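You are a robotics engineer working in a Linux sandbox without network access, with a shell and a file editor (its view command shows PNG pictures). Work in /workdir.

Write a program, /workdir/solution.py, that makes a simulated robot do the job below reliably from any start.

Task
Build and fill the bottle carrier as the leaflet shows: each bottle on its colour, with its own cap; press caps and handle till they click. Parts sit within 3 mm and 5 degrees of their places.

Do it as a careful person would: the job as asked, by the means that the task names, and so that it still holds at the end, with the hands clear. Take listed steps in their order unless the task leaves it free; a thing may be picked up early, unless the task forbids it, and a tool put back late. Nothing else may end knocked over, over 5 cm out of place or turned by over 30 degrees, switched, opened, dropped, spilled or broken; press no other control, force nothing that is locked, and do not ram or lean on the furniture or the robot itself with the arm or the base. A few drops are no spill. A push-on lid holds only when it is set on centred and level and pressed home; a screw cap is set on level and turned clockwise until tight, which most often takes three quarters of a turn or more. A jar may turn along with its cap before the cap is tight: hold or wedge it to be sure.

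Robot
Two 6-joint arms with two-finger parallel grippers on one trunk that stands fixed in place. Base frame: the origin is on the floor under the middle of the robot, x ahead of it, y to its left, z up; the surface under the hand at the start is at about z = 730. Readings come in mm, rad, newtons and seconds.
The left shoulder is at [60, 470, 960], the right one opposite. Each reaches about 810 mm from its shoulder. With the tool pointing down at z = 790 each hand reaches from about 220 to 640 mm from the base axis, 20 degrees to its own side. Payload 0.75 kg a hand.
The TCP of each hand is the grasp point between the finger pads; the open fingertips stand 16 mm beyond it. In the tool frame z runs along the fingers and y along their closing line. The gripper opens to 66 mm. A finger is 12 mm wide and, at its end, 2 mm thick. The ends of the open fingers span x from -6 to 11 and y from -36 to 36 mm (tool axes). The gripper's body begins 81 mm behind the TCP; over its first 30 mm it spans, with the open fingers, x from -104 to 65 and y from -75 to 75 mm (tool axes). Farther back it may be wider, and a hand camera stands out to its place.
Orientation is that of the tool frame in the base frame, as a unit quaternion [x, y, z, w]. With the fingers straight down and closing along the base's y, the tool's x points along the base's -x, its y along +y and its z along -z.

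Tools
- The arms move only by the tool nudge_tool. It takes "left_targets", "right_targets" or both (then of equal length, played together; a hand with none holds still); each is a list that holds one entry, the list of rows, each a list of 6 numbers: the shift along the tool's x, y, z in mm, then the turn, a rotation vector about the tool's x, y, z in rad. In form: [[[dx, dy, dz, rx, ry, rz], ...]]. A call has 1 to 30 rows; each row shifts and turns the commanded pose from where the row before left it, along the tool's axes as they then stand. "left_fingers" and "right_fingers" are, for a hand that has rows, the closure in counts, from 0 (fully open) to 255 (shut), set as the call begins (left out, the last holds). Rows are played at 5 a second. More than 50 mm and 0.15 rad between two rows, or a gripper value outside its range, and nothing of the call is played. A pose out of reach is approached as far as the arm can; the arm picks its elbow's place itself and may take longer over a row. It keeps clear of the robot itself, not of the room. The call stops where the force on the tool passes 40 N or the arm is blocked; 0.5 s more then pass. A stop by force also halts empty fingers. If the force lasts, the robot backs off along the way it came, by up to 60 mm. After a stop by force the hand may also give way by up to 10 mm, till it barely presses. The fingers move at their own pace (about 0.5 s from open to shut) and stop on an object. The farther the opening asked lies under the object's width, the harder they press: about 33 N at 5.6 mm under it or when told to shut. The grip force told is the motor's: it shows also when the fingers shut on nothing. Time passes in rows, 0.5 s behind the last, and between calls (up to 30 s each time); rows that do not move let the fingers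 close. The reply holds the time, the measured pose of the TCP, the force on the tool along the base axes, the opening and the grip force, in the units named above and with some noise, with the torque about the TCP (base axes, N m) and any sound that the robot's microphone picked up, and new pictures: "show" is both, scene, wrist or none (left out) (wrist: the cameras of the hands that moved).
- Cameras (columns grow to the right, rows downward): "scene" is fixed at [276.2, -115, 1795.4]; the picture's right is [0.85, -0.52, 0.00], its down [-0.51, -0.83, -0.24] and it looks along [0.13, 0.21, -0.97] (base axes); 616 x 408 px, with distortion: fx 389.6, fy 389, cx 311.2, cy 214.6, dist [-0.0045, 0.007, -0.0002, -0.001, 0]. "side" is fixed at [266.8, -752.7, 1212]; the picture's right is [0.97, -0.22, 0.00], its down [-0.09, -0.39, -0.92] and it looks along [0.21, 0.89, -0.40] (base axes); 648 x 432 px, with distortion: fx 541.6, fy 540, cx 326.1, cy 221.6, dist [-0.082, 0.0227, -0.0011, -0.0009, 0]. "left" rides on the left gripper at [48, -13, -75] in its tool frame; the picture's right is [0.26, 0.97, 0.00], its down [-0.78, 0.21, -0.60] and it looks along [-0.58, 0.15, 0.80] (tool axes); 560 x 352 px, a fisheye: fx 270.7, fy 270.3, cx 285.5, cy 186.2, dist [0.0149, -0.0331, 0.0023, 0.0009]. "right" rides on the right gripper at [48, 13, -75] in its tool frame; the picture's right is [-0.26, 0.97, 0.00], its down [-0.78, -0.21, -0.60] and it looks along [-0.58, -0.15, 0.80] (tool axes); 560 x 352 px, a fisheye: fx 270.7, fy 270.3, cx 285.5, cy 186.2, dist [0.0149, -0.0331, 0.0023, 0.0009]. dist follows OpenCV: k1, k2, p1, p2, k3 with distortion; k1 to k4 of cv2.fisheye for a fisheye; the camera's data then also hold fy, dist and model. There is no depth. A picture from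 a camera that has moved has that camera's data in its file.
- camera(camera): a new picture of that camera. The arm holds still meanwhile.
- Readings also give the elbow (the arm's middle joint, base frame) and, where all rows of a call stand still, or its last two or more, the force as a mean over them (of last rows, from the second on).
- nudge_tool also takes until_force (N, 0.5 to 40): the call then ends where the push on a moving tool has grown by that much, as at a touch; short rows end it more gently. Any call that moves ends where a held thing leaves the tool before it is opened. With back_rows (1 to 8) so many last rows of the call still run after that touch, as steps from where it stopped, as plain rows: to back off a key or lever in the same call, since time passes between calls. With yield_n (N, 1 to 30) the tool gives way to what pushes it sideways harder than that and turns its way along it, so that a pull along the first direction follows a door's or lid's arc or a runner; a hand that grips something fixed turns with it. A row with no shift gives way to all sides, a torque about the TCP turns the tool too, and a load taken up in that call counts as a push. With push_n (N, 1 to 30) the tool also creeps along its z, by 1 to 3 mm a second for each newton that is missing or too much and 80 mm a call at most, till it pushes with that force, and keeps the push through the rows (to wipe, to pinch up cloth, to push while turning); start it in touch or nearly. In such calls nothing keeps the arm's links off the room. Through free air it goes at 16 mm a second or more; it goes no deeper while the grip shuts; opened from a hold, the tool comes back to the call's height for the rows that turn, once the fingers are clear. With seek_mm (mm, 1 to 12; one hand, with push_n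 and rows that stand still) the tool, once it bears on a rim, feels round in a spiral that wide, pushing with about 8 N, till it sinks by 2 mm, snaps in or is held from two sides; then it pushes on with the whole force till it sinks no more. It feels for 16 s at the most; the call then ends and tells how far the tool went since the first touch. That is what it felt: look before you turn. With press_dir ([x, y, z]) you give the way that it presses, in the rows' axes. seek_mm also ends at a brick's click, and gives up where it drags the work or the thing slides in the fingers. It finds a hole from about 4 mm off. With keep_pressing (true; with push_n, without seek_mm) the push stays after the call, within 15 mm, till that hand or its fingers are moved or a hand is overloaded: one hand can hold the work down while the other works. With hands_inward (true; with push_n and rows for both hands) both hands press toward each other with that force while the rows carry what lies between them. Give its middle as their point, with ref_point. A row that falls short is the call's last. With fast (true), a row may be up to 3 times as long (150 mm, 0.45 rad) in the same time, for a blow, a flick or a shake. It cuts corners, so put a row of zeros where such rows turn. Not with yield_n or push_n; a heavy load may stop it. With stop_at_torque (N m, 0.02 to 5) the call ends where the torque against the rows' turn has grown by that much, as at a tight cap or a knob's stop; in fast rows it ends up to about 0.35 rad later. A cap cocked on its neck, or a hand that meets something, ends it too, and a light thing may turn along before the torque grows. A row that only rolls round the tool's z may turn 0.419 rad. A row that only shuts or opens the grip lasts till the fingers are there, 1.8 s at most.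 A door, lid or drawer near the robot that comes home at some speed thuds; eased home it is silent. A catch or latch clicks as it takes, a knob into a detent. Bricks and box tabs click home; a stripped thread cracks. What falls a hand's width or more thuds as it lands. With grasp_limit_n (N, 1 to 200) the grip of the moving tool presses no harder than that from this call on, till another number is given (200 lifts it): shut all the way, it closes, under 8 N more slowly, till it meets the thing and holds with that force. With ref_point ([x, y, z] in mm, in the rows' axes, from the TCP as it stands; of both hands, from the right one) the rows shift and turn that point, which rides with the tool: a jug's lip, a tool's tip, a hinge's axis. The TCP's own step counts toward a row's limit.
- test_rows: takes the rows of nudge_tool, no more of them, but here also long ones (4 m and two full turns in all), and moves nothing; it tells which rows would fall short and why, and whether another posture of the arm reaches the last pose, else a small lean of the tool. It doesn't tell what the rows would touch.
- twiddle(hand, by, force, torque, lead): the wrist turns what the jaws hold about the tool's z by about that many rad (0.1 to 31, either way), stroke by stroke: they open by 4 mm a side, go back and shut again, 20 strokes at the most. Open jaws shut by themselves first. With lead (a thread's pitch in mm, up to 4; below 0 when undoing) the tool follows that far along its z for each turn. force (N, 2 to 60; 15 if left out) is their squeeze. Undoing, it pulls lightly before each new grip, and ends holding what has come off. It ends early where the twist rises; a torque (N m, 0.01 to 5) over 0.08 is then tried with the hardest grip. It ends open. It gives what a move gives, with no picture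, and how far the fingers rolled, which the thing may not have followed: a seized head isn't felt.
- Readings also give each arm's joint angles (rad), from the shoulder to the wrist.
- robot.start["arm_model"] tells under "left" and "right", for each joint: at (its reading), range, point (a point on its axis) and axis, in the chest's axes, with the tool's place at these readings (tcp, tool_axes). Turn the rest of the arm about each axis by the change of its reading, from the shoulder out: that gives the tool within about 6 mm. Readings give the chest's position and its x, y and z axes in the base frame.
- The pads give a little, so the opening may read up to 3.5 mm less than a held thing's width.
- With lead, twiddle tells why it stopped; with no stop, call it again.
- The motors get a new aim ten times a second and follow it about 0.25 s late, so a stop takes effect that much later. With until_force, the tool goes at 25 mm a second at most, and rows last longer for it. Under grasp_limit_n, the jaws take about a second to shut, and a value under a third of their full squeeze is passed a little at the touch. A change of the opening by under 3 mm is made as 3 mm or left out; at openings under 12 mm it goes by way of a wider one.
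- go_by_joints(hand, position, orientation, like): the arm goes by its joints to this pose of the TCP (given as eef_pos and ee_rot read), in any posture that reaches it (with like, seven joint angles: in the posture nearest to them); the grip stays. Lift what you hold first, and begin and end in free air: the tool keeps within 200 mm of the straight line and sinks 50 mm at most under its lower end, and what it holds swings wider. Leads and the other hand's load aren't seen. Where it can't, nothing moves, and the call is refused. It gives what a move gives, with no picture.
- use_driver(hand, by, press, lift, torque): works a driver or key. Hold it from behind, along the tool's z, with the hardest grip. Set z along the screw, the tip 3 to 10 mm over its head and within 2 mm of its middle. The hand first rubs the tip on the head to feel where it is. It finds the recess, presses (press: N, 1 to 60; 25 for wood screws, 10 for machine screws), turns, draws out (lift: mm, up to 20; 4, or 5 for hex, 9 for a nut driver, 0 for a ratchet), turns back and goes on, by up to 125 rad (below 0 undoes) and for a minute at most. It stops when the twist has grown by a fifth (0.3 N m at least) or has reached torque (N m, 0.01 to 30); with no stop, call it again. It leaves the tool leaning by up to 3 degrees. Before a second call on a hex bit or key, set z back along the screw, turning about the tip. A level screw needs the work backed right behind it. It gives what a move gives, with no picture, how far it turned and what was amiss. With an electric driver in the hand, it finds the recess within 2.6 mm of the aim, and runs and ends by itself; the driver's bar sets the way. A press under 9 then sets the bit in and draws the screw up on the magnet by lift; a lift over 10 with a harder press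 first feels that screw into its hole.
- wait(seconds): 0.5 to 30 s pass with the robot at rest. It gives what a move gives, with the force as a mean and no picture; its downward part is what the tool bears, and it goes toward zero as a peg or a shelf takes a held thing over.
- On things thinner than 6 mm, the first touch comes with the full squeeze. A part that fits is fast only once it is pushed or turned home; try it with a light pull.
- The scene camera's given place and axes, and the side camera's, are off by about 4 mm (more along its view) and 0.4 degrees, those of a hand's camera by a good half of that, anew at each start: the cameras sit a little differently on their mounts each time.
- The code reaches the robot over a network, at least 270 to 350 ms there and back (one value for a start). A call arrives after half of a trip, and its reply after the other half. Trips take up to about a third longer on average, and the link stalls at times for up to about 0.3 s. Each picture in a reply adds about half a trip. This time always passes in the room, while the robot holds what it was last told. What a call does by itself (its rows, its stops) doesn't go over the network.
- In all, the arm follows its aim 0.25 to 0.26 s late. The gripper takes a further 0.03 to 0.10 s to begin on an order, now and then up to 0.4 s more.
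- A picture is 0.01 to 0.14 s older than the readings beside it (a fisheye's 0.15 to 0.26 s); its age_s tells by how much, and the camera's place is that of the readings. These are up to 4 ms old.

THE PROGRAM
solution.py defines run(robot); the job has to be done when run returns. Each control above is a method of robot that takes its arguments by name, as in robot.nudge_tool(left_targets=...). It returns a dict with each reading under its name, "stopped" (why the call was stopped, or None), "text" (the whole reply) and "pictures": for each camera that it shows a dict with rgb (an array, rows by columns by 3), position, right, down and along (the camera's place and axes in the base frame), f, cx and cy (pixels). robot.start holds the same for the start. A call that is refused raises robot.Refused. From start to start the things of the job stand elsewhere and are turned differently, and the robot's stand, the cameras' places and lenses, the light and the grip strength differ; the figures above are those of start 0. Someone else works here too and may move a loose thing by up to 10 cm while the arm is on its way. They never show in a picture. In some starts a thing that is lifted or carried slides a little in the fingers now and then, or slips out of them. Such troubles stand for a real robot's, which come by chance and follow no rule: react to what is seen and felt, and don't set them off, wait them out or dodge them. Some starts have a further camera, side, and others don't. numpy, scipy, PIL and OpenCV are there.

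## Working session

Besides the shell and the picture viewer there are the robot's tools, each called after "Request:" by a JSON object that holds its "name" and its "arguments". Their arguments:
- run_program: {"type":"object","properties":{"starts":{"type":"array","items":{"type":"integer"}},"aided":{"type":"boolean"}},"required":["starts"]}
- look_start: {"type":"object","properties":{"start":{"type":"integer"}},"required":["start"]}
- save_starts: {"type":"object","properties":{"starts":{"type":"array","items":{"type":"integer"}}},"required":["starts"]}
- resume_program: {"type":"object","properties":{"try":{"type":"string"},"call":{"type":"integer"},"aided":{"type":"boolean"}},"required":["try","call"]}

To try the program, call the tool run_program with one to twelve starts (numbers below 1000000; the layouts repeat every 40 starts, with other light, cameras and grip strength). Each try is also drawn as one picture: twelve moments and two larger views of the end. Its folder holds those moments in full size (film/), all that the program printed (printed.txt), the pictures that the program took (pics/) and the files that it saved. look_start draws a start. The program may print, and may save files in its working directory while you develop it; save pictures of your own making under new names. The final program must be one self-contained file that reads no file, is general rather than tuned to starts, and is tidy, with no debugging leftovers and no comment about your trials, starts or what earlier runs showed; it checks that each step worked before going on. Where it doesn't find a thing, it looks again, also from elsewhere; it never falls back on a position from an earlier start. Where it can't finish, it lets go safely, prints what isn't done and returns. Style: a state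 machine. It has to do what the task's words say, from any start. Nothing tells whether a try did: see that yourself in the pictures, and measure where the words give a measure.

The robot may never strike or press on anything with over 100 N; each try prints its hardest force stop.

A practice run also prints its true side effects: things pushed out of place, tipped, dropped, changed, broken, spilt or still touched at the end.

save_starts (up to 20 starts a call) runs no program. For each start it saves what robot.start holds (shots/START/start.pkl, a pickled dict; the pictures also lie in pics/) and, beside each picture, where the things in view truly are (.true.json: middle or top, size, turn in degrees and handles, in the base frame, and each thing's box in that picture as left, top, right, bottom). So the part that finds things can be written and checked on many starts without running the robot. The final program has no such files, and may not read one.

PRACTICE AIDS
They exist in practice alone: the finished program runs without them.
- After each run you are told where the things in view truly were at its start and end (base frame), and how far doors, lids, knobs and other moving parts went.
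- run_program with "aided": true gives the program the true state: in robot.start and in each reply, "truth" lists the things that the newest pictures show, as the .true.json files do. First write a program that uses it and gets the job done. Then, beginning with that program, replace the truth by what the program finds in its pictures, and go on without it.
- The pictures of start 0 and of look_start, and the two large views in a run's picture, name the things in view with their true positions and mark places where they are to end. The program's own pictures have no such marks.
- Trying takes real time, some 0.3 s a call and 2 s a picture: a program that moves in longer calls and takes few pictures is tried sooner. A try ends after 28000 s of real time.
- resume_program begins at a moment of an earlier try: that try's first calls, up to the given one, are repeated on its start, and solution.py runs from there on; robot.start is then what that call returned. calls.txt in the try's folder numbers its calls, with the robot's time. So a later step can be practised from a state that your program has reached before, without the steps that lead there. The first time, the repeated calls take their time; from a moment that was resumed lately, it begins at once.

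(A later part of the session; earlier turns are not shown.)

Request:
{"name": "run_program", "arguments": {"starts": [22,23,24,26,27,29,30,32,35,36], "aided": true}}

```text
start 22: the program ran to its end; ended at 365 s after 137 calls; force stops 0; side effects: none; picture: runs/035_start22/film.png
truly, at the start (base frame, mm): plywood carrier base middle [520.0, -7.0, 755.0], turned 140.0 degrees; long divider middle [580.0, -285.0, 766.0], turned -90.0 degrees; short divider middle [525.0, -240.0, 766.0], turned -90.0 degrees; short divider middle [470.0, -240.0, 766.0], turned -90.0 degrees; picnic name plate middle [495.0, -363.0, 765.0], turned -90.0 degrees; red juice bottle middle [588.0, 277.0, 789.0], turned -94.0 degrees; orange juice bottle middle [671.0, 347.0, 789.0], turned -94.0 degrees; yellow juice bottle middle [582.0, 202.0, 789.0], turned -94.0 degrees; green juice bottle middle [659.0, 196.0, 789.0], turned -94.0 degrees; blue juice bottle middle [594.0, 353.0, 789.0], turned -94.0 degrees; purple juice bottle middle [665.0, 272.0, 789.0], turned -94.0 degrees; red juice cap middle [520.0, 194.0, 744.0], turned -94.0 degrees; orange juice cap middle [475.0, 234.0, 744.0], turned -94.0 degrees; yellow juice cap middle [530.0, 334.0, 744.0], turned -94.0 degrees; green juice cap middle [485.0, 373.0, 744.0], turned -94.0 degrees; blue juice cap middle [525.0, 264.0, 744.0], turned -94.0 degrees
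truly, at the end (base frame, mm): plywood carrier base middle [328.0, 24.0, 755.0], turned 94.0 degrees; long divider middle [566.0, -136.0, 745.0], turned -77.0 degrees; short divider middle [525.0, -244.0, 766.0], turned -90.0 degrees; short divider middle [470.0, -240.0, 766.0], turned -90.0 degrees; picnic name plate middle [495.0, -363.0, 765.0], turned -90.0 degrees; red juice bottle middle [588.0, 277.0, 789.0], turned -94.0 degrees; orange juice bottle middle [671.0, 347.0, 789.0], turned -94.0 degrees; yellow juice bottle middle [582.0, 202.0, 789.0], turned -94.0 degrees; green juice bottle middle [659.0, 196.0, 789.0], turned -94.0 degrees; blue juice bottle middle [594.0, 353.0, 789.0], turned -94.0 degrees; purple juice bottle middle [665.0, 272.0, 789.0], turned -94.0 degrees; red juice cap middle [520.0, 194.0, 744.0], turned -94.0 degrees; orange juice cap middle [475.0, 234.0, 744.0], turned -94.0 degrees; yellow juice cap middle [530.0, 334.0, 744.0], turned -94.0 degrees; green juice cap middle [485.0, 373.0, 744.0], turned -94.0 degrees; blue juice cap middle [525.0, 264.0, 744.0], turned -94.0 degrees

start 23: the program ran to its end; ended at 618 s after 187 calls; force stops 0; side effects: none; picture: runs/035_start23/film.png
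truly, at the start (base frame, mm): plywood carrier base middle [497.0, 48.0, 755.0], turned -159.0 degrees; long divider middle [535.0, -244.0, 766.0], turned -97.0 degrees; short divider middle [486.0, -192.0, 766.0], turned -97.0 degrees; short divider middle [431.0, -186.0, 766.0], turned -97.0 degrees; picnic name plate middle [441.0, -311.0, 765.0], turned -97.0 degrees; red juice bottle middle [525.0, 325.0, 789.0], turned -90.0 degrees; orange juice bottle middle [602.0, 401.0, 789.0], turned -90.0 degrees; yellow juice bottle middle [525.0, 249.0, 789.0], turned -90.0 degrees; green juice bottle middle [602.0, 249.0, 789.0], turned -90.0 degrees; blue juice bottle middle [525.0, 401.0, 789.0], turned -90.0 degrees; purple juice bottle middle [602.0, 325.0, 789.0], turned -90.0 degrees; red juice cap middle [463.0, 237.0, 744.0], turned -90.0 degrees; orange juice cap middle [306.0, 311.0, 738.0], turned 7.0 degrees; yellow juice cap middle [428.0, 401.0, 744.0], turned 22.0 degrees; green juice cap middle [382.0, 475.0, 738.0], turned 100.0 degrees; blue juice cap middle [463.0, 307.0, 744.0], turned -90.0 degrees
truly, at the end (base frame, mm): plywood carrier base middle [308.0, 23.0, 755.0], turned -91.0 degrees; long divider middle [312.0, 23.0, 767.0], turned -91.0 degrees; short divider middle [397.0, -115.0, 746.0], turned -141.0 degrees; short divider middle [431.0, -186.0, 766.0], turned -97.0 degrees; picnic name plate middle [441.0, -311.0, 765.0], turned -97.0 degrees; red juice bottle middle [525.0, 325.0, 789.0], turned -90.0 degrees; orange juice bottle middle [602.0, 401.0, 789.0], turned -90.0 degrees; yellow juice bottle middle [525.0, 249.0, 789.0], turned -90.0 degrees; green juice bottle middle [602.0, 249.0, 789.0], turned -90.0 degrees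; blue juice bottle middle [525.0, 401.0, 789.0], turned -90.0 degrees; purple juice bottle middle [602.0, 325.0, 789.0], turned -90.0 degrees; red juice cap middle [463.0, 237.0, 744.0], turned -90.0 degrees; orange juice cap middle [306.0, 311.0, 738.0], turned 7.0 degrees; yellow juice cap middle [428.0, 401.0, 744.0], turned 22.0 degrees; green juice cap middle [382.0, 475.0, 738.0], turned 100.0 degrees; blue juice cap middle [463.0, 307.0, 744.0], turned -90.0 degrees

start 24: the program ran to its end; ended at 353 s after 128 calls; force stops 0; side effects: none; picture: runs/035_start24/film.png
truly, at the start (base frame, mm): plywood carrier base middle [463.0, 98.0, 755.0], turned 162.0 degrees; long divider middle [585.0, -189.0, 766.0], turned -93.0 degrees; short divider middle [532.0, -141.0, 766.0], turned -93.0 degrees; short divider middle [477.0, -139.0, 766.0], turned -93.0 degrees; picnic name plate middle [496.0, -263.0, 765.0], turned -93.0 degrees; red juice bottle middle [575.0, 375.0, 789.0], turned -90.0 degrees; orange juice bottle middle [652.0, 451.0, 789.0], turned -90.0 degrees; yellow juice bottle middle [575.0, 299.0, 789.0], turned -90.0 degrees; green juice bottle middle [652.0, 299.0, 789.0], turned -90.0 degrees; blue juice bottle middle [575.0, 451.0, 789.0], turned -90.0 degrees; purple juice bottle middle [652.0, 375.0, 789.0], turned -90.0 degrees; red juice cap middle [513.0, 287.0, 744.0], turned -90.0 degrees; orange juice cap middle [321.0, 320.0, 738.0], turned -124.0 degrees; yellow juice cap middle [513.0, 427.0, 744.0], turned -90.0 degrees; green juice cap middle [424.0, 523.0, 738.0], turned 117.0 degrees; blue juice cap middle [513.0, 357.0, 744.0], turned -90.0 degrees
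truly, at the end (base frame, mm): plywood carrier base middle [314.0, 36.0, 755.0], turned 94.0 degrees; long divider middle [553.0, -172.0, 759.0], turned -93.0 degrees; short divider middle [530.0, -141.0, 767.0], turned -93.0 degrees; short divider middle [477.0, -139.0, 766.0], turned -93.0 degrees; picnic name plate middle [496.0, -263.0, 765.0], turned -93.0 degrees; red juice bottle middle [575.0, 375.0, 789.0], turned -90.0 degrees; orange juice bottle middle [652.0, 451.0, 789.0], turned -90.0 degrees; yellow juice bottle middle [575.0, 299.0, 789.0], turned -90.0 degrees; green juice bottle middle [652.0, 299.0, 789.0], turned -90.0 degrees; blue juice bottle middle [575.0, 451.0, 789.0], turned -90.0 degrees; purple juice bottle middle [652.0, 375.0, 789.0], turned -90.0 degrees; red juice cap middle [513.0, 287.0, 744.0], turned -90.0 degrees; orange juice cap middle [321.0, 320.0, 738.0], turned -124.0 degrees; yellow juice cap middle [513.0, 427.0, 744.0], turned -90.0 degrees; green juice cap middle [424.0, 523.0, 738.0], turned 117.0 degrees; blue juice cap middle [513.0, 357.0, 744.0], turned -90.0 degrees

start 26: the program ran to its end; ended at 804 s after 237 calls; force stops 0; side effects: none; picture: runs/035_start26/film.png
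truly, at the start (base frame, mm): plywood carrier base middle [566.0, 88.0, 755.0], turned 0.0 degrees; long divider middle [575.0, -183.0, 766.0], turned -106.0 degrees; short divider middle [535.0, -125.0, 766.0], turned -106.0 degrees; short divider middle [482.0, -109.0, 766.0], turned -106.0 degrees; picnic name plate middle [472.0, -234.0, 765.0], turned -106.0 degrees; red juice bottle middle [579.0, 367.0, 789.0], turned -90.0 degrees; orange juice bottle middle [656.0, 443.0, 789.0], turned -90.0 degrees; yellow juice bottle middle [579.0, 291.0, 789.0], turned -90.0 degrees; green juice bottle middle [656.0, 291.0, 789.0], turned -90.0 degrees; blue juice bottle middle [579.0, 443.0, 789.0], turned -90.0 degrees; purple juice bottle middle [656.0, 367.0, 789.0], turned -90.0 degrees; red juice cap middle [443.0, 525.0, 738.0], turned -37.0 degrees; orange juice cap middle [469.0, 314.0, 744.0], turned -90.0 degrees; yellow juice cap middle [517.0, 419.0, 744.0], turned -90.0 degrees; green juice cap middle [469.0, 454.0, 744.0], turned -90.0 degrees; blue juice cap middle [517.0, 349.0, 744.0], turned -90.0 degrees
truly, at the end (base frame, mm): plywood carrier base middle [322.0, 30.0, 755.0], turned 89.0 degrees; long divider middle [318.0, 30.0, 767.0], turned -91.0 degrees; short divider middle [499.0, -147.0, 766.0], turned -98.0 degrees; short divider middle [482.0, -109.0, 766.0], turned -106.0 degrees; picnic name plate middle [472.0, -234.0, 765.0], turned -106.0 degrees; red juice bottle middle [579.0, 367.0, 789.0], turned -90.0 degrees; orange juice bottle middle [656.0, 443.0, 789.0], turned -90.0 degrees; yellow juice bottle middle [579.0, 291.0, 789.0], turned -90.0 degrees; green juice bottle middle [656.0, 291.0, 789.0], turned -90.0 degrees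; blue juice bottle middle [579.0, 443.0, 789.0], turned -90.0 degrees; purple juice bottle middle [656.0, 367.0, 789.0], turned -90.0 degrees; red juice cap middle [443.0, 525.0, 738.0], turned -37.0 degrees; orange juice cap middle [469.0, 314.0, 744.0], turned -90.0 degrees; yellow juice cap middle [517.0, 419.0, 744.0], turned -90.0 degrees; green juice cap middle [469.0, 454.0, 744.0], turned -90.0 degrees; blue juice cap middle [517.0, 349.0, 744.0], turned -90.0 degrees

start 27: the program ran to its end; ended at 942 s after 311 calls; force stops 0; side effects: none; picture: runs/035_start27/film.png
truly, at the start (base frame, mm): plywood carrier base middle [470.0, -5.0, 755.0], turned -165.0 degrees; long divider middle [526.0, -262.0, 766.0], turned -89.0 degrees; short divider middle [471.0, -217.0, 766.0], turned -89.0 degrees; short divider middle [416.0, -218.0, 766.0], turned -89.0 degrees; picnic name plate middle [442.0, -341.0, 765.0], turned -89.0 degrees; red juice bottle middle [525.0, 275.0, 789.0], turned -90.0 degrees; orange juice bottle middle [602.0, 351.0, 789.0], turned -90.0 degrees; yellow juice bottle middle [525.0, 199.0, 789.0], turned -90.0 degrees; green juice bottle middle [602.0, 199.0, 789.0], turned -90.0 degrees; blue juice bottle middle [525.0, 351.0, 789.0], turned -90.0 degrees; purple juice bottle middle [602.0, 275.0, 789.0], turned -90.0 degrees; red juice cap middle [463.0, 187.0, 744.0], turned -90.0 degrees; orange juice cap middle [414.0, 198.0, 744.0], turned 92.0 degrees; yellow juice cap middle [372.0, 422.0, 738.0], turned 159.0 degrees; green juice cap middle [415.0, 363.0, 744.0], turned -90.0 degrees; blue juice cap middle [463.0, 257.0, 744.0], turned -90.0 degrees
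truly, at the end (base frame, mm): plywood carrier base middle [312.0, 26.0, 755.0], turned -94.0 degrees; long divider middle [316.0, 25.0, 767.0], turned -93.0 degrees; short divider middle [318.0, 58.0, 767.0], turned 177.0 degrees; short divider middle [315.0, -106.0, 793.0], turned -64.0 degrees; picnic name plate middle [445.0, -339.0, 765.0], turned -91.0 degrees; red juice bottle middle [525.0, 275.0, 789.0], turned -90.0 degrees; orange juice bottle middle [602.0, 351.0, 789.0], turned -90.0 degrees; yellow juice bottle middle [525.0, 199.0, 789.0], turned -90.0 degrees; green juice bottle middle [602.0, 199.0, 789.0], turned -90.0 degrees; blue juice bottle middle [525.0, 351.0, 789.0], turned -90.0 degrees; purple juice bottle middle [602.0, 275.0, 789.0], turned -90.0 degrees; red juice cap middle [463.0, 187.0, 744.0], turned -90.0 degrees; orange juice cap middle [414.0, 198.0, 744.0], turned 92.0 degrees; yellow juice cap middle [372.0, 422.0, 738.0], turned 159.0 degrees; green juice cap middle [415.0, 363.0, 744.0], turned -90.0 degrees; blue juice cap middle [463.0, 257.0, 744.0], turned -90.0 degrees

start 29: the program ran to its end; ended at 762 s after 372 calls; force stops 0; side effects: bc plate is still touched; picture: runs/035_start29/film.png
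truly, at the start (base frame, mm): plywood carrier base middle [558.0, 5.0, 755.0], turned -162.0 degrees; long divider middle [569.0, -284.0, 766.0], turned -92.0 degrees; short divider middle [516.0, -237.0, 766.0], turned -92.0 degrees; short divider middle [461.0, -235.0, 766.0], turned -92.0 degrees; picnic name plate middle [481.0, -359.0, 765.0], turned -92.0 degrees; red juice bottle middle [580.0, 275.0, 789.0], turned -91.0 degrees; orange juice bottle middle [659.0, 349.0, 789.0], turned -91.0 degrees; yellow juice bottle middle [579.0, 199.0, 789.0], turned -91.0 degrees; green juice bottle middle [656.0, 197.0, 789.0], turned -91.0 degrees; blue juice bottle middle [582.0, 351.0, 789.0], turned -91.0 degrees; purple juice bottle middle [657.0, 273.0, 789.0], turned -91.0 degrees; red juice cap middle [516.0, 188.0, 744.0], turned -91.0 degrees; orange juice cap middle [328.0, 202.0, 738.0], turned -177.0 degrees; yellow juice cap middle [520.0, 328.0, 744.0], turned -91.0 degrees; green juice cap middle [472.0, 365.0, 744.0], turned -91.0 degrees; blue juice cap middle [518.0, 258.0, 744.0], turned -91.0 degrees
truly, at the end (base frame, mm): plywood carrier base middle [295.0, 23.0, 769.0], turned -92.0 degrees; long divider middle [295.0, 23.0, 782.0], turned -92.0 degrees; short divider middle [296.0, 55.0, 782.0], turned 178.0 degrees; short divider middle [294.0, -9.0, 782.0], turned 178.0 degrees; picnic name plate middle [223.0, 27.0, 805.0], turned -93.0 degrees; red juice bottle middle [580.0, 275.0, 789.0], turned -91.0 degrees; orange juice bottle middle [659.0, 349.0, 789.0], turned -91.0 degrees; yellow juice bottle middle [579.0, 199.0, 789.0], turned -91.0 degrees; green juice bottle middle [656.0, 197.0, 789.0], turned -91.0 degrees;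 blue juice bottle middle [582.0, 351.0, 789.0], turned -91.0 degrees; purple juice bottle middle [657.0, 273.0, 789.0], turned -91.0 degrees; red juice cap middle [516.0, 188.0, 744.0], turned -91.0 degrees; orange juice cap middle [328.0, 202.0, 738.0], turned -177.0 degrees; yellow juice cap middle [520.0, 328.0, 744.0], turned -91.0 degrees; green juice cap middle [472.0, 365.0, 744.0], turned -91.0 degrees; blue juice cap middle [518.0, 258.0, 744.0], turned -91.0 degrees

start 30: the program ran to its end; ended at 564 s after 221 calls; force stops 0; side effects: bc handle is still touched; picture: runs/035_start30/film.png
truly, at the start (base frame, mm): plywood carrier base middle [536.0, -43.0, 755.0], turned 169.0 degrees; long divider middle [530.0, -285.0, 766.0], turned -90.0 degrees; short divider middle [475.0, -240.0, 766.0], turned -90.0 degrees; short divider middle [420.0, -240.0, 766.0], turned -90.0 degrees; picnic name plate middle [445.0, -363.0, 765.0], turned -90.0 degrees; red juice bottle middle [543.0, 277.0, 789.0], turned -90.0 degrees; orange juice bottle middle [619.0, 354.0, 789.0], turned -90.0 degrees; yellow juice bottle middle [544.0, 201.0, 789.0], turned -90.0 degrees; green juice bottle middle [621.0, 202.0, 789.0], turned -90.0 degrees; blue juice bottle middle [542.0, 353.0, 789.0], turned -90.0 degrees; purple juice bottle middle [620.0, 278.0, 789.0], turned -90.0 degrees; red juice cap middle [482.0, 189.0, 744.0], turned -90.0 degrees; orange juice cap middle [347.0, 145.0, 738.0], turned 59.0 degrees; yellow juice cap middle [481.0, 329.0, 744.0], turned -90.0 degrees; green juice cap middle [432.0, 364.0, 744.0], turned -90.0 degrees; blue juice cap middle [481.0, 259.0, 744.0], turned -90.0 degrees
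truly, at the end (base frame, mm): plywood carrier base middle [319.0, 1.0, 755.0], turned 91.0 degrees; long divider middle [314.0, 0.0, 767.0], turned -89.0 degrees; short divider middle [542.0, -290.0, 752.0], turned -98.0 degrees; short divider middle [445.0, -251.0, 777.0], turned -86.0 degrees; picnic name plate middle [478.0, -372.0, 774.0], turned -86.0 degrees; red juice bottle middle [543.0, 277.0, 789.0], turned -90.0 degrees; orange juice bottle middle [619.0, 354.0, 789.0], turned -90.0 degrees; yellow juice bottle middle [544.0, 201.0, 789.0], turned -90.0 degrees; green juice bottle middle [621.0, 202.0, 789.0], turned -90.0 degrees; blue juice bottle middle [542.0, 353.0, 789.0], turned -90.0 degrees; purple juice bottle middle [620.0, 278.0, 789.0], turned -90.0 degrees; red juice cap middle [482.0, 189.0, 744.0], turned -90.0 degrees; orange juice cap middle [347.0, 145.0, 738.0], turned 59.0 degrees; yellow juice cap middle [481.0, 329.0, 744.0], turned -90.0 degrees; green juice cap middle [432.0, 364.0, 744.0], turned -90.0 degrees; blue juice cap middle [481.0, 259.0, 744.0], turned -90.0 degrees

start 32: the program ran to its end; ended at 948 s after 368 calls; force stops 0; side effects: none; picture: runs/035_start32/film.png
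truly, at the start (base frame, mm): plywood carrier base middle [541.0, 59.0, 755.0], turned 84.0 degrees; long divider middle [571.0, -230.0, 766.0], turned -96.0 degrees; short divider middle [521.0, -179.0, 766.0], turned -96.0 degrees; short divider middle [466.0, -173.0, 766.0], turned -96.0 degrees; picnic name plate middle [478.0, -298.0, 765.0], turned -96.0 degrees; red juice bottle middle [575.0, 325.0, 789.0], turned -90.0 degrees; orange juice bottle middle [652.0, 401.0, 789.0], turned -90.0 degrees; yellow juice bottle middle [527.0, 236.0, 789.0], turned 5.0 degrees; green juice bottle middle [652.0, 249.0, 789.0], turned -90.0 degrees; blue juice bottle middle [575.0, 401.0, 789.0], turned -90.0 degrees; purple juice bottle middle [652.0, 325.0, 789.0], turned -90.0 degrees; red juice cap middle [464.0, 353.0, 744.0], turned 88.0 degrees; orange juice cap middle [384.0, 309.0, 738.0], turned -139.0 degrees; yellow juice cap middle [513.0, 377.0, 744.0], turned -90.0 degrees; green juice cap middle [465.0, 413.0, 744.0], turned -90.0 degrees; blue juice cap middle [513.0, 307.0, 744.0], turned -90.0 degrees
truly, at the end (base frame, mm): plywood carrier base middle [314.0, 30.0, 755.0], turned 91.0 degrees; long divider middle [310.0, 30.0, 767.0], turned -88.0 degrees; short divider middle [311.0, -2.0, 767.0], turned 2.0 degrees; short divider middle [309.0, 61.0, 767.0], turned -178.0 degrees; picnic name plate middle [384.0, 31.0, 771.0], turned 91.0 degrees; red juice bottle middle [575.0, 325.0, 789.0], turned -90.0 degrees; orange juice bottle middle [652.0, 401.0, 789.0], turned -90.0 degrees; yellow juice bottle middle [527.0, 236.0, 789.0], turned 5.0 degrees; green juice bottle middle [652.0, 249.0, 789.0], turned -90.0 degrees; blue juice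 bottle middle [575.0, 401.0, 789.0], turned -90.0 degrees; purple juice bottle middle [652.0, 325.0, 789.0], turned -90.0 degrees; red juice cap middle [464.0, 353.0, 744.0], turned 88.0 degrees; orange juice cap middle [384.0, 309.0, 738.0], turned -139.0 degrees; yellow juice cap middle [513.0, 377.0, 744.0], turned -90.0 degrees; green juice cap middle [465.0, 413.0, 744.0], turned -90.0 degrees; blue juice cap middle [513.0, 307.0, 744.0], turned -90.0 degrees

start 35: the program ran to its end; ended at 381 s after 190 calls; force stops 0; side effects: none; picture: runs/035_start35/film.png
truly, at the start (base frame, mm): plywood carrier base middle [544.0, 128.0, 755.0], turned 92.0 degrees; long divider middle [589.0, -167.0, 766.0], turned -93.0 degrees; short divider middle [536.0, -120.0, 766.0], turned -93.0 degrees; short divider middle [482.0, -117.0, 766.0], turned -93.0 degrees; picnic name plate middle [500.0, -241.0, 765.0], turned -93.0 degrees; red juice bottle middle [586.0, 393.0, 789.0], turned -87.0 degrees; orange juice bottle middle [659.0, 472.0, 789.0], turned -87.0 degrees; yellow juice bottle middle [589.0, 317.0, 789.0], turned -87.0 degrees; green juice bottle middle [666.0, 320.0, 789.0], turned -87.0 degrees; blue juice bottle middle [582.0, 469.0, 789.0], turned -87.0 degrees; purple juice bottle middle [663.0, 396.0, 789.0], turned -87.0 degrees; red juice cap middle [528.0, 302.0, 744.0], turned -87.0 degrees; orange juice cap middle [368.0, 369.0, 738.0], turned -10.0 degrees; yellow juice cap middle [521.0, 442.0, 744.0], turned -87.0 degrees; green juice cap middle [472.0, 476.0, 744.0], turned -87.0 degrees; blue juice cap middle [525.0, 372.0, 744.0], turned -87.0 degrees
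truly, at the end (base frame, mm): plywood carrier base middle [321.0, 32.0, 755.0], turned 94.0 degrees; long divider middle [318.0, 32.0, 767.0], turned -86.0 degrees; short divider middle [319.0, -1.0, 767.0], turned -176.0 degrees; short divider middle [315.0, 64.0, 767.0], turned -176.0 degrees; picnic name plate middle [391.0, 36.0, 771.0], turned 94.0 degrees; red juice bottle middle [586.0, 393.0, 789.0], turned -87.0 degrees; orange juice bottle middle [659.0, 472.0, 789.0], turned -87.0 degrees; yellow juice bottle middle [589.0, 317.0, 789.0], turned -87.0 degrees; green juice bottle middle [666.0, 320.0, 789.0], turned -87.0 degrees; blue juice bottle middle [582.0, 469.0, 789.0], turned -87.0 degrees; purple juice bottle middle [663.0, 396.0, 789.0], turned -87.0 degrees; red juice cap middle [528.0, 302.0, 744.0], turned -87.0 degrees; orange juice cap middle [368.0, 369.0, 738.0], turned -10.0 degrees; yellow juice cap middle [521.0, 442.0, 744.0], turned -87.0 degrees; green juice cap middle [472.0, 476.0, 744.0], turned -87.0 degrees; blue juice cap middle [525.0, 372.0, 744.0], turned -87.0 degrees

start 36: the program ran to its end; ended at 817 s after 361 calls; force stops 0; side effects: none; picture: runs/035_start36/film.png
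truly, at the start (base frame, mm): plywood carrier base middle [501.0, 101.0, 755.0], turned 85.0 degrees; long divider middle [582.0, -188.0, 766.0], turned -94.0 degrees; short divider middle [530.0, -140.0, 766.0], turned -94.0 degrees; short divider middle [475.0, -136.0, 766.0], turned -94.0 degrees; picnic name plate middle [492.0, -261.0, 765.0], turned -94.0 degrees; red juice bottle middle [577.0, 394.0, 789.0], turned -90.0 degrees; orange juice bottle middle [654.0, 471.0, 789.0], turned -90.0 degrees; yellow juice bottle middle [578.0, 318.0, 789.0], turned -90.0 degrees; green juice bottle middle [655.0, 319.0, 789.0], turned -90.0 degrees; blue juice bottle middle [577.0, 470.0, 789.0], turned -90.0 degrees; purple juice bottle middle [654.0, 395.0, 789.0], turned -90.0 degrees; red juice cap middle [516.0, 306.0, 744.0], turned -90.0 degrees; orange juice cap middle [300.0, 316.0, 738.0], turned -94.0 degrees; yellow juice cap middle [515.0, 446.0, 744.0], turned -90.0 degrees; green juice cap middle [467.0, 482.0, 744.0], turned -90.0 degrees; blue juice cap middle [515.0, 376.0, 744.0], turned -90.0 degrees
truly, at the end (base frame, mm): plywood carrier base middle [314.0, 33.0, 755.0], turned 92.0 degrees; long divider middle [309.0, 32.0, 767.0], turned -87.0 degrees; short divider middle [311.0, 0.0, 767.0], turned -178.0 degrees; short divider middle [308.0, 65.0, 767.0], turned 3.0 degrees; picnic name plate middle [383.0, 36.0, 771.0], turned -88.0 degrees; red juice bottle middle [577.0, 394.0, 789.0], turned -90.0 degrees; orange juice bottle middle [654.0, 471.0, 789.0], turned -90.0 degrees; yellow juice bottle middle [578.0, 318.0, 789.0], turned -90.0 degrees; green juice bottle middle [655.0, 319.0, 789.0], turned -90.0 degrees; blue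 juice bottle middle [577.0, 470.0, 789.0], turned -90.0 degrees; purple juice bottle middle [654.0, 395.0, 789.0], turned -90.0 degrees; red juice cap middle [516.0, 306.0, 744.0], turned -90.0 degrees; orange juice cap middle [300.0, 316.0, 738.0], turned -94.0 degrees; yellow juice cap middle [515.0, 446.0, 744.0], turned -90.0 degrees; green juice cap middle [467.0, 482.0, 744.0], turned -90.0 degrees; blue juice cap middle [515.0, 376.0, 744.0], turned -90.0 degrees
```

```bash
cd /workdir; ls; wc -l src/*.py; cat dev/st.sh; dev/st.sh 035_start29 | tail -40
```

```text
dev
pics
runs
shots
solution.py
src
src_028
src_029
src_031
start0
view
   113 src/a_geometry.py
   302 src/b_shapes.py
   351 src/c_belief.py
   413 src/d_arm.py
   280 src/e_parts.py
   142 src/f_search.py
   211 src/g_scene.py
   192 src/h_plan.py
   415 src/i_job.py
  2419 total
#!/bin/bash
# dev/st.sh run [from]: states in one line, with setbacks
grep -v "^   [^T]\|^   TXT\|^END\|^CHECK\|^      " /workdir/runs/$1/out.txt | awk -v a=${2:-0} '/^== /{n=$2} n>=a' | awk '/^== /{ if($3~/grasp|locate|hand_over|put_down|abandon|finish|inspect/) printf "%s:%s %s; ",$2,$3,($4~/^t=/?"":substr($4,1,3)); next} {printf "<%s> ",substr($0,1,130)} END{print ""}' | sed 's/  */ /g'
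57:grasp lon; <EMULATED DROP long divider [ 506. -185. 911.] 17 40> < TRUTH [('long divider', [498.0, -120.0, 771.0], 7)]> <carry: emulated slip> 76:locate lon; 96:grasp lon; 127:grasp sho; 158:grasp sho; 189:grasp nam; <EMULATED DROP name plate [ 429. -176. 896.] 12 25> < TRUTH [('picnic name plate', [429.0, -49.0, 755.0], 90)]> <carry: emulated slip> 205:locate nam; 226:grasp nam; 238:hand_over nam; <insert: something is in the way of the left hand> <insert: something is in the way of the left hand> <insert: something is in the way of the left hand> 302:put_down nam; 308:locate nam; 314:grasp nam; <insert: something is in the way of the left hand> <insert: something is in the way of the left hand> <insert: something is in the way of the left hand> 
```

```bash
cd /workdir; cat src/i_job.py
```

```text
# ---------------------------------------------------------------------------------------------------- the job

class Job(Planner):
    """The state machine. Each state is a method that returns the name of the next.

    To begin:       wake, orient, survey, draw (as often as needed), calibrate, choose
    For each part:  choose, grasp, [hand_over], carry, insert, [centre], release, check, [press, check], choose
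    To end:         choose, inspect, choose, finish, report
    On a setback:   recover, [put_down], locate, choose; or abandon, finish, report
    """

    MOST_SETBACKS, MOST_ATTEMPTS, MOST_PULLS = 25, 7, 6

    def __init__(self, robot):
        super().__init__(robot, self.hear)
        self.leaflet = [self.boards[:1], self.boards[1:3], self.boards[3:], self.bottles, self.caps, [self.handle]]
        self.part = None
        self.pulls = self.setbacks = 0
        self.inspected = False
        self.state = "wake"

    def run(self):
        while self.state:
            self.step()

    def step(self):
        """Runs one state. Whatever goes wrong in it, the hands are got out of it safely."""
        try:
            self.state = getattr(self, self.state)()
        except Exception as setback:
            print(f"{self.state}: {setback}")
            self.setbacks += 1
            ending = {"abandon": "finish", "finish": "report", "report": None}
            self.state = ending.get(self.state, "recover" if self.setbacks < self.MOST_SETBACKS else "abandon")

    def hear(self, text):
        """Notes whether the part in work has clicked home or popped off again."""
        sounds = re.findall(r"\b(snap|click|pop)", text)
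        if sounds and self.part and self.part.clicks:
            self.part.done = self.part.clicked = sounds[-1] != "pop"

    # ------------------------------------------------------------------------------------------ getting ready

    def wake(self):
        """Learns where each camera sits on its hand, from the fingers in its picture."""
        for arm in self.arms:
            arm.anchor()
            arm.move(arm.raised(arm.pose(), 1000))
            arm.park()
            arm.fingers(Arm.OPEN)
            self.belief.observe(arm.hand, [arm.view()])
        return "orient"

    def orient(self):
        """Finds the carrier and calibrates both arms on it."""
        stations = [(self.left, (500, 50), -35, 65, 380), (self.left, (560, 150), -20, 60, 330),
                    (self.right, (500, -30), 45, 65, 350), (self.right, (380, 50), 60, 70, 350)]
        for arm, target, *way in stations:
            arm.fellow.park()
            if arm.watch(np.array([*target, TABLE + 20]), *way) and self.search_carrier(arm.view()):
                self.circle_carrier(arm, 300)
                self.circle_carrier(arm.fellow, 300)
                return "survey"
        raise Setback("the carrier is not to be found")

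    def survey(self):
        """Finds both trays and all parts, from as many stations as that takes."""
        right = [(490, -240, 25, 78, 420), (500, -220, 0, 65, 350), (480, -320, 0, 75, 400), (520, -140, 30, 65, 380)]
        left = [(540, 330, 0, 70, 400), (480, 270, -25, 70, 400), (380, 330, 0, 88, 400), (380, 200, -50, 80, 380),
                (420, 480, 20, 80, 350), (600, 330, -30, 55, 280), (280, 330, -60, 80, 350), (600, 240, 10, 55, 300)]
        for arm, stations, things in ((self.right, right, [self.kit]), (self.left, left, self.bottles + self.caps)):
            arm.fellow.park()
            for number, (x, y, *way) in enumerate(stations):
                if number < 2 or not all(thing.known for thing in things):
                    if arm.watch(np.array([x, y, TABLE + 20]), *way):
                        self.take_stock(arm.view())
        return "draw"

    def draw(self):
        """Draws the carrier in by one of its walls, in as many goes as the arms need."""
        carrier, path = self.carrier, self.plan_slide()
        distance, angle = gap(carrier.pose(), path[-1])
        if distance < 18 and angle < 8:
            return "calibrate"
        self.pulls += 1
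        if self.pulls > self.MOST_PULLS:
            print("draw: the carrier cannot be drawn in any farther")
            return "calibrate"
        arm, hold, path = self.plan_pull(path)
        arm.fellow.park()
        arm.fingers(40)
        if self.close_in(arm, carrier, hold, STIR) and gap(carrier.pose(), path[0])[0] <= 12:
            arm.fingers(0)
            if arm.grips(WALL):
                carrier.attach(arm.hand)
                for stretch in np.array_split(path[1:], -(-len(path) // 13)):
                    arm.move(*shift(z=1) @ stretch @ inv(carrier.local), step=20, free=False)
                carrier.attach(None)
            carrier.reset(None, upright(carrier.pose(), TABLE), spread(5, 0.1, 0.05, 3))
            arm.fingers(30)
        arm.back_off(70)
        self.find_carrier(arm)
        return "draw"

    def calibrate(self):
        """Calibrates both arms where they are going to work."""
        for arm in self.arms:
            self.circle_carrier(arm, 210)
        return "choose"

    # ------------------------------------------------------------------------------------------ putting parts in

    def choose(self):
        """Picks the next part in the order of the leaflet, and among equals one that the fingers have room for."""
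        steps = [[part for part in step if not (part.done or part.given_up)] for step in self.leaflet]
        waiting = next((step for step in steps if step), [])
        if waiting in ([], [self.handle]) and not self.inspected:
            return "inspect"
        if not waiting:
            return "finish"
        if not all(part.known for part in waiting):
            self.part = next(part for part in waiting if not part.known)
            return "locate"
        if isinstance(waiting[0], Bottle):
            waiting.sort(key=lambda part: (not part.standing(), -norm(part.pose()[:3, 3] - self.left.shoulder)))
        rooms = {}
        for part in sorted(waiting, key=lambda part: not part.fallen):
            rooms[part] = self.plan_grasp(part)
            if rooms[part] < 0 and part.fallen:
                rooms[part] = self.plan_pick(part)
            if rooms[part] > (0.5 if part.fallen else 2.5):
                break
        self.part = part = max(rooms, key=rooms.get)
        part.attempts += 1
        if rooms[part] >= 0 and part.attempts <= self.MOST_ATTEMPTS:
            return "grasp"
        if isinstance(part, Bottle) and part.standing():
            part.given_up = True
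            return "choose"
        if part.attempts > self.MOST_ATTEMPTS:
            return "abandon"
        raise Setback(f"there is no room to take the {part.name}")

    def grasp(self):
        """Takes the part and lifts it. A bottle that already stands in its cell is only shifted, and a part that
        can be had only by a thin end is only brought nearer."""
        part, arm = self.part, self.part.arm
        self.inspected = False
        if arm.side * arm.fellow.pose()[1, 3] > 0:
            arm.fellow.park()
        arm.claim([part.pose() @ part.hold])
        standing = isinstance(part, Bottle) and part.standing() and not part.passing
        if standing:
            self.take_post(part)
        arm.anchor()
        arm.fingers(part.opening())
        if not self.close_in(arm, part, part.hold, part.stir):
            raise Setback(f"the {part.name} is not as it was seen")
        arm.fingers(0)
        if not arm.grips(part.width):
            raise Setback(f"the fingers missed the {part.name}")
        part.lay, part.mishaps = shift(*-part.pose()[:3, 3]) @ part.pose(), 0
        part.taken()
        if standing:
            self.track(part, self.look(*self.arms, skip=[part]), spread(0.3), scales=(1, 8))
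            arm.move(part.tool_at(np.eye(4)), free=False)
            return "centre"
        arm.move(shift(z=part.lift) @ arm.pose(), step=20)
        return "put_down" if part.width < part.girth else "hand_over" if part.passing else "carry"

    def hand_over(self):
        """Passes the part to the other hand, which takes it the way it has to go in."""
        part, giver, taker = self.part, self.part.arm, self.part.arm.fellow
        if not self.track(part, self.look(giver, skip=[part]), part.slide, giver.pads()):
            raise Setback(f"the {part.name} is not seen in the fingers")
        taker.park()
        hold, goal = self.offer(part)
        self.track(part, self.look(giver, skip=[part]), part.slide / 2, giver.pads())
        giver.hand.loosen(spread(2.5, 2.5, 0.5, 0.5))
        taker.anchor()
        taker.fingers(part.girth + part.play)
        if not self.close_in(taker, part, hold, part.shake / 2):
            raise Setback(f"the {part.name} is not as it was seen")
        taker.fingers(0)
        if not taker.grips(part.girth):
            raise Setback(f"the fingers missed the {part.name}")
        giver.fingers(part.opening())
        part.arm, part.hold, part.goal, part.lay = taker, hold, goal, np.eye(4)
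        part.width, part.passing = part.girth, False
        part.taken()
        giver.retreat(80)
        giver.park()
        return "carry"

    def carry(self):
        """Takes the part to just over its seat, finding with both cameras how it sits in the fingers."""
        part, arm = self.part, self.part.arm
        arm.claim([part.tool_at(pose) for pose in (*part.looks(), np.eye(4))])
        for number, pose in enumerate(part.looks()):
            if number == 0:
                arm.travel(arm.raised(part.tool_at(pose), 0))
                self.take_post(part)
                arm.anchor()
            else:
                arm.move(part.tool_at(pose))
            views = self.look(*self.arms, skip=[part, part.home, self.carrier])
            if self.track(self.carrier, views, STIR / 4, enough=0.65) == 0:
                arm.back_off(60)
                self.find_carrier(arm.fellow)
                raise Setback("the carrier was not where it had been")
            if part.home is not self.carrier:
                self.track(part.home, views, spread(0.5), scales=(1,) if number else (1, 3))
            if not self.track(part, views, part.slide / (3 if number else 1), arm.pads()):
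                raise Setback(f"the {part.name} is not seen in the fingers")
        if isinstance(part, Bottle):
            part.local = shift(*arm.bias) @ part.local
        return "insert"

    def insert(self):
        """Lowers the part in short steps, till it is down or bears on something. One that strays from its line
        before it has entered is raised for another go."""
        def halted():
            return arm.miss()[2] >= 2.2

        part, arm = self.part, self.part.arm
        first, *way = part.way_in()
        foot = part.local[:3, 3]
        arm.settle(part.tool_at(first), 0.8, foot)
        for pose in way:
            for push in part.pushes:
                above_rim = part.height() > part.rim
                if above_rim and not push:
                    arm.steer(foot)
                arm.drive(part.tool_at(pose), push=push)
                at_rim = above_rim and (part.height() < part.rim + 2 or halted())
                if at_rim and norm(arm.miss(foot)[:2]) > part.capture + 0.4 * part.strays:
                    part.strays += 1
                    arm.move(part.tool_at(part.looks()[-1]))
                    return "insert"
                if not halted() or part.height() < part.rest:
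                    break
            if halted() or part.height() < part.rest:
                break
        if isinstance(part, Bottle) and part.height() < 8:
            return "centre"
        if push:
            arm.unload()
        return "release"

    def centre(self):
        """Slides a bottle on the floor of its cell to the middle of its dot."""
        part, arm, push = self.part, self.part.arm, 0
        for attempt in range(8):
            *aside, height = part.error()[:3, 3]
            if norm(aside) < 0.6 + 0.12 * attempt and height < 1.2 + 0.15 * attempt:
                break
            push += 2 if height > 1.2 and push < 8 else 0
            arm.steer(part.local[:3, 3])
            arm.drive(part.tool_at(np.eye(4)), push=push)
        return "release"

    def release(self):
        """Lets the part go. Where a bottle then stands tells how far the cameras misjudge one in the fingers."""
        part, arm = self.part, self.part.arm
        expected = part.error()[:2, 3]
        part.let_go()
        arm.fingers(part.ajar())
        arm.back_off(60)
        self.review(part)
        if isinstance(part, Bottle) and part.standing() and part.attempts == 1:
            surprise = (inv(arm.pose()) @ self.carrier.pose())[:3, :2] @ (part.error()[:2, 3] - expected)
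            arm.bias += np.clip(surprise, -1.5, 1.5) * [0.6, 0.3, 0]
        return "check"

    def check(self):
        """A part is done when it has clicked or, if it has no click, when it is seen in its seat."""
        part = self.part
        part.done = part.clicked if part.clicks else part.seated()
        if not part.done and part.entered() and part.presses < 2 * part.attempts:
            return "press"
        if isinstance(part, Cap):
            part.home.done = part.home.seated()
        return "choose"

    def press(self):
        """Presses on the middle of the part, harder and harder till it clicks. Of a part that has no click, the
        fingertips tell how far it has gone down."""
        part, arm = self.part, self.part.arm
        part.presses += 1
        arm.fingers(part.pressing_width)
        aim = self.plan_press(part)
        arm.travel(shift(z=25) @ aim)
        arm.settle(shift(z=7) @ aim, 1)
        for push in range(0, 56 if part.clicks else 20, 4):
            arm.drive(shift(z=-1) @ aim, push=push)
            aim[2, 3] = min(aim[2, 3], arm.pose()[2, 3])
            if part.clicked or arm.force > 32:
                break
        arm.unload()
        if part.clicked:
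            part.reset(part.home, part.goal, part.shake / 10)
        elif part.clicks:
            part.loosen(part.shake / 2)
        else:
            sunk = apply(part.pose(), (0, 0, part.top)) - apply(arm.pose(), FINGERTIPS)
            part.local = shift(z=-sunk[2]) @ part.local
            part.let_go()
        arm.back_off(55)
        self.review(part)
        return "check"

    def inspect(self):
        """Looks at the filled carrier from both sides, and has what is off its place put right."""
        target = apply(self.carrier.pose(), (0, 0, 70))
        for bottle in self.bottles:
            bottle.loosen(bottle.shake / 2)
        for arm in self.arms:
            if arm.peer(target, 0, 60, 230):
                view = arm.view()
                self.track(self.carrier, [view], STIR / 2)
                for bottle in self.bottles:
                    self.track(bottle, [view], bottle.shake / 5, scales=(1,))
        for bottle in self.bottles:
            bottle.done = bottle.seated()
        self.inspected = True
        return "choose"

    # ------------------------------------------------------------------------------------------ setbacks

    def recover(self):
        """Gets the hands out of what went wrong, and goes on with the part if it is still in the fingers."""
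        part = self.part
        if part and part.held():
            arm = part.arm
            if part.clicked:
                return "release"
            if part.passing and arm.fellow.cramped():
                arm.fellow.fingers(Arm.OPEN)
                arm.fellow.retreat(70)
            if arm.grips(part.width):
                part.mishaps += 1
                if not part.passing:
                    arm.back_off(np.clip(part.lift - part.height(), 0, part.lift))
                return "put_down" if part.mishaps > 2 else "hand_over" if part.passing else "carry"
            part.parent, part.local, part.fallen = None, None, True
            arm.back_off(70)
        elif part and part.parent is part.home:
            part.fallen = True
        if self.carrier.parent:
            self.carrier.attach(None)
        for arm in self.arms:
            if arm.cramped():
                arm.fingers(min(Arm.OPEN, arm.width + 12))
                arm.back_off(70)
        return "orient" if part is None else "choose" if part.clicked else "locate"

    def locate(self):
        """Looks for a part that is not where it should be, first round that place and then everywhere. One that has
        fallen may have upset others."""
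        part = self.part
        places = [part.middle()[:2]] if part.known else [part.arm.pose()[:2, 3]] if part.arm else []
        places += [(500, 300), (330, 20), (500, -250), (330, 450), (580, -20), (330, -400)]
        for place, swing in product(places, (0, 50, -50)):
            target = np.array([*place, TABLE + 20])
            if not (views := self.look_over(part, target, swing, 330)):
                continue
            for view in views:
                self.take_stock(view)
            shown = [view for view in views if part.known and self.belief.exposure(part, view) > 0.4]
            there = shown and (self.track(part, shown, STIR / 4, scales=(1,)) or 0) > 0.7 * part.fallen
            if there or self.rummage(part, views, target, 240):
                for other in self.parts:
                    if part.fallen and other.known and not other.done and any(self.missing(other, v) for v in views):
                        self.rummage(other, views, other.middle(), 140)
                if there or self.examine(part):
                    return "choose"
        return "abandon"

    def put_down(self):
        """Sets the part in the fingers down on the table, to take it afresh."""
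        part, arm = self.part, self.part.arm
        spot = self.plan_rest(part)
        arm.travel(shift(z=40) @ spot)
        arm.settle(shift(z=5) @ spot, 3)
        arm.drive(shift(z=-1) @ spot, push=2)
        part.attach(None)
        part.loosen(part.shake)
        part.fallen = True
        arm.fingers(part.opening())
        arm.back_off(70)
        return "locate"

    # ------------------------------------------------------------------------------------------ the end

    def abandon(self):
        """Gives the job up, with nothing left in the fingers."""
        if self.part and self.part.held() and self.part.arm.grips(self.part.width):
            self.put_down()
        return "finish"

    def finish(self):
        """Takes the hands clear. The first may have had to wait for the second."""
        for arm in (*self.arms, self.left):
            arm.park()
        return "report"

    def report(self):
        missing = [part.name for part in self.parts if not part.done]
        print("Not done: " + ", ".join(missing) if missing else "The carrier is built and filled.")


def run(robot):
    Job(robot).run()
```

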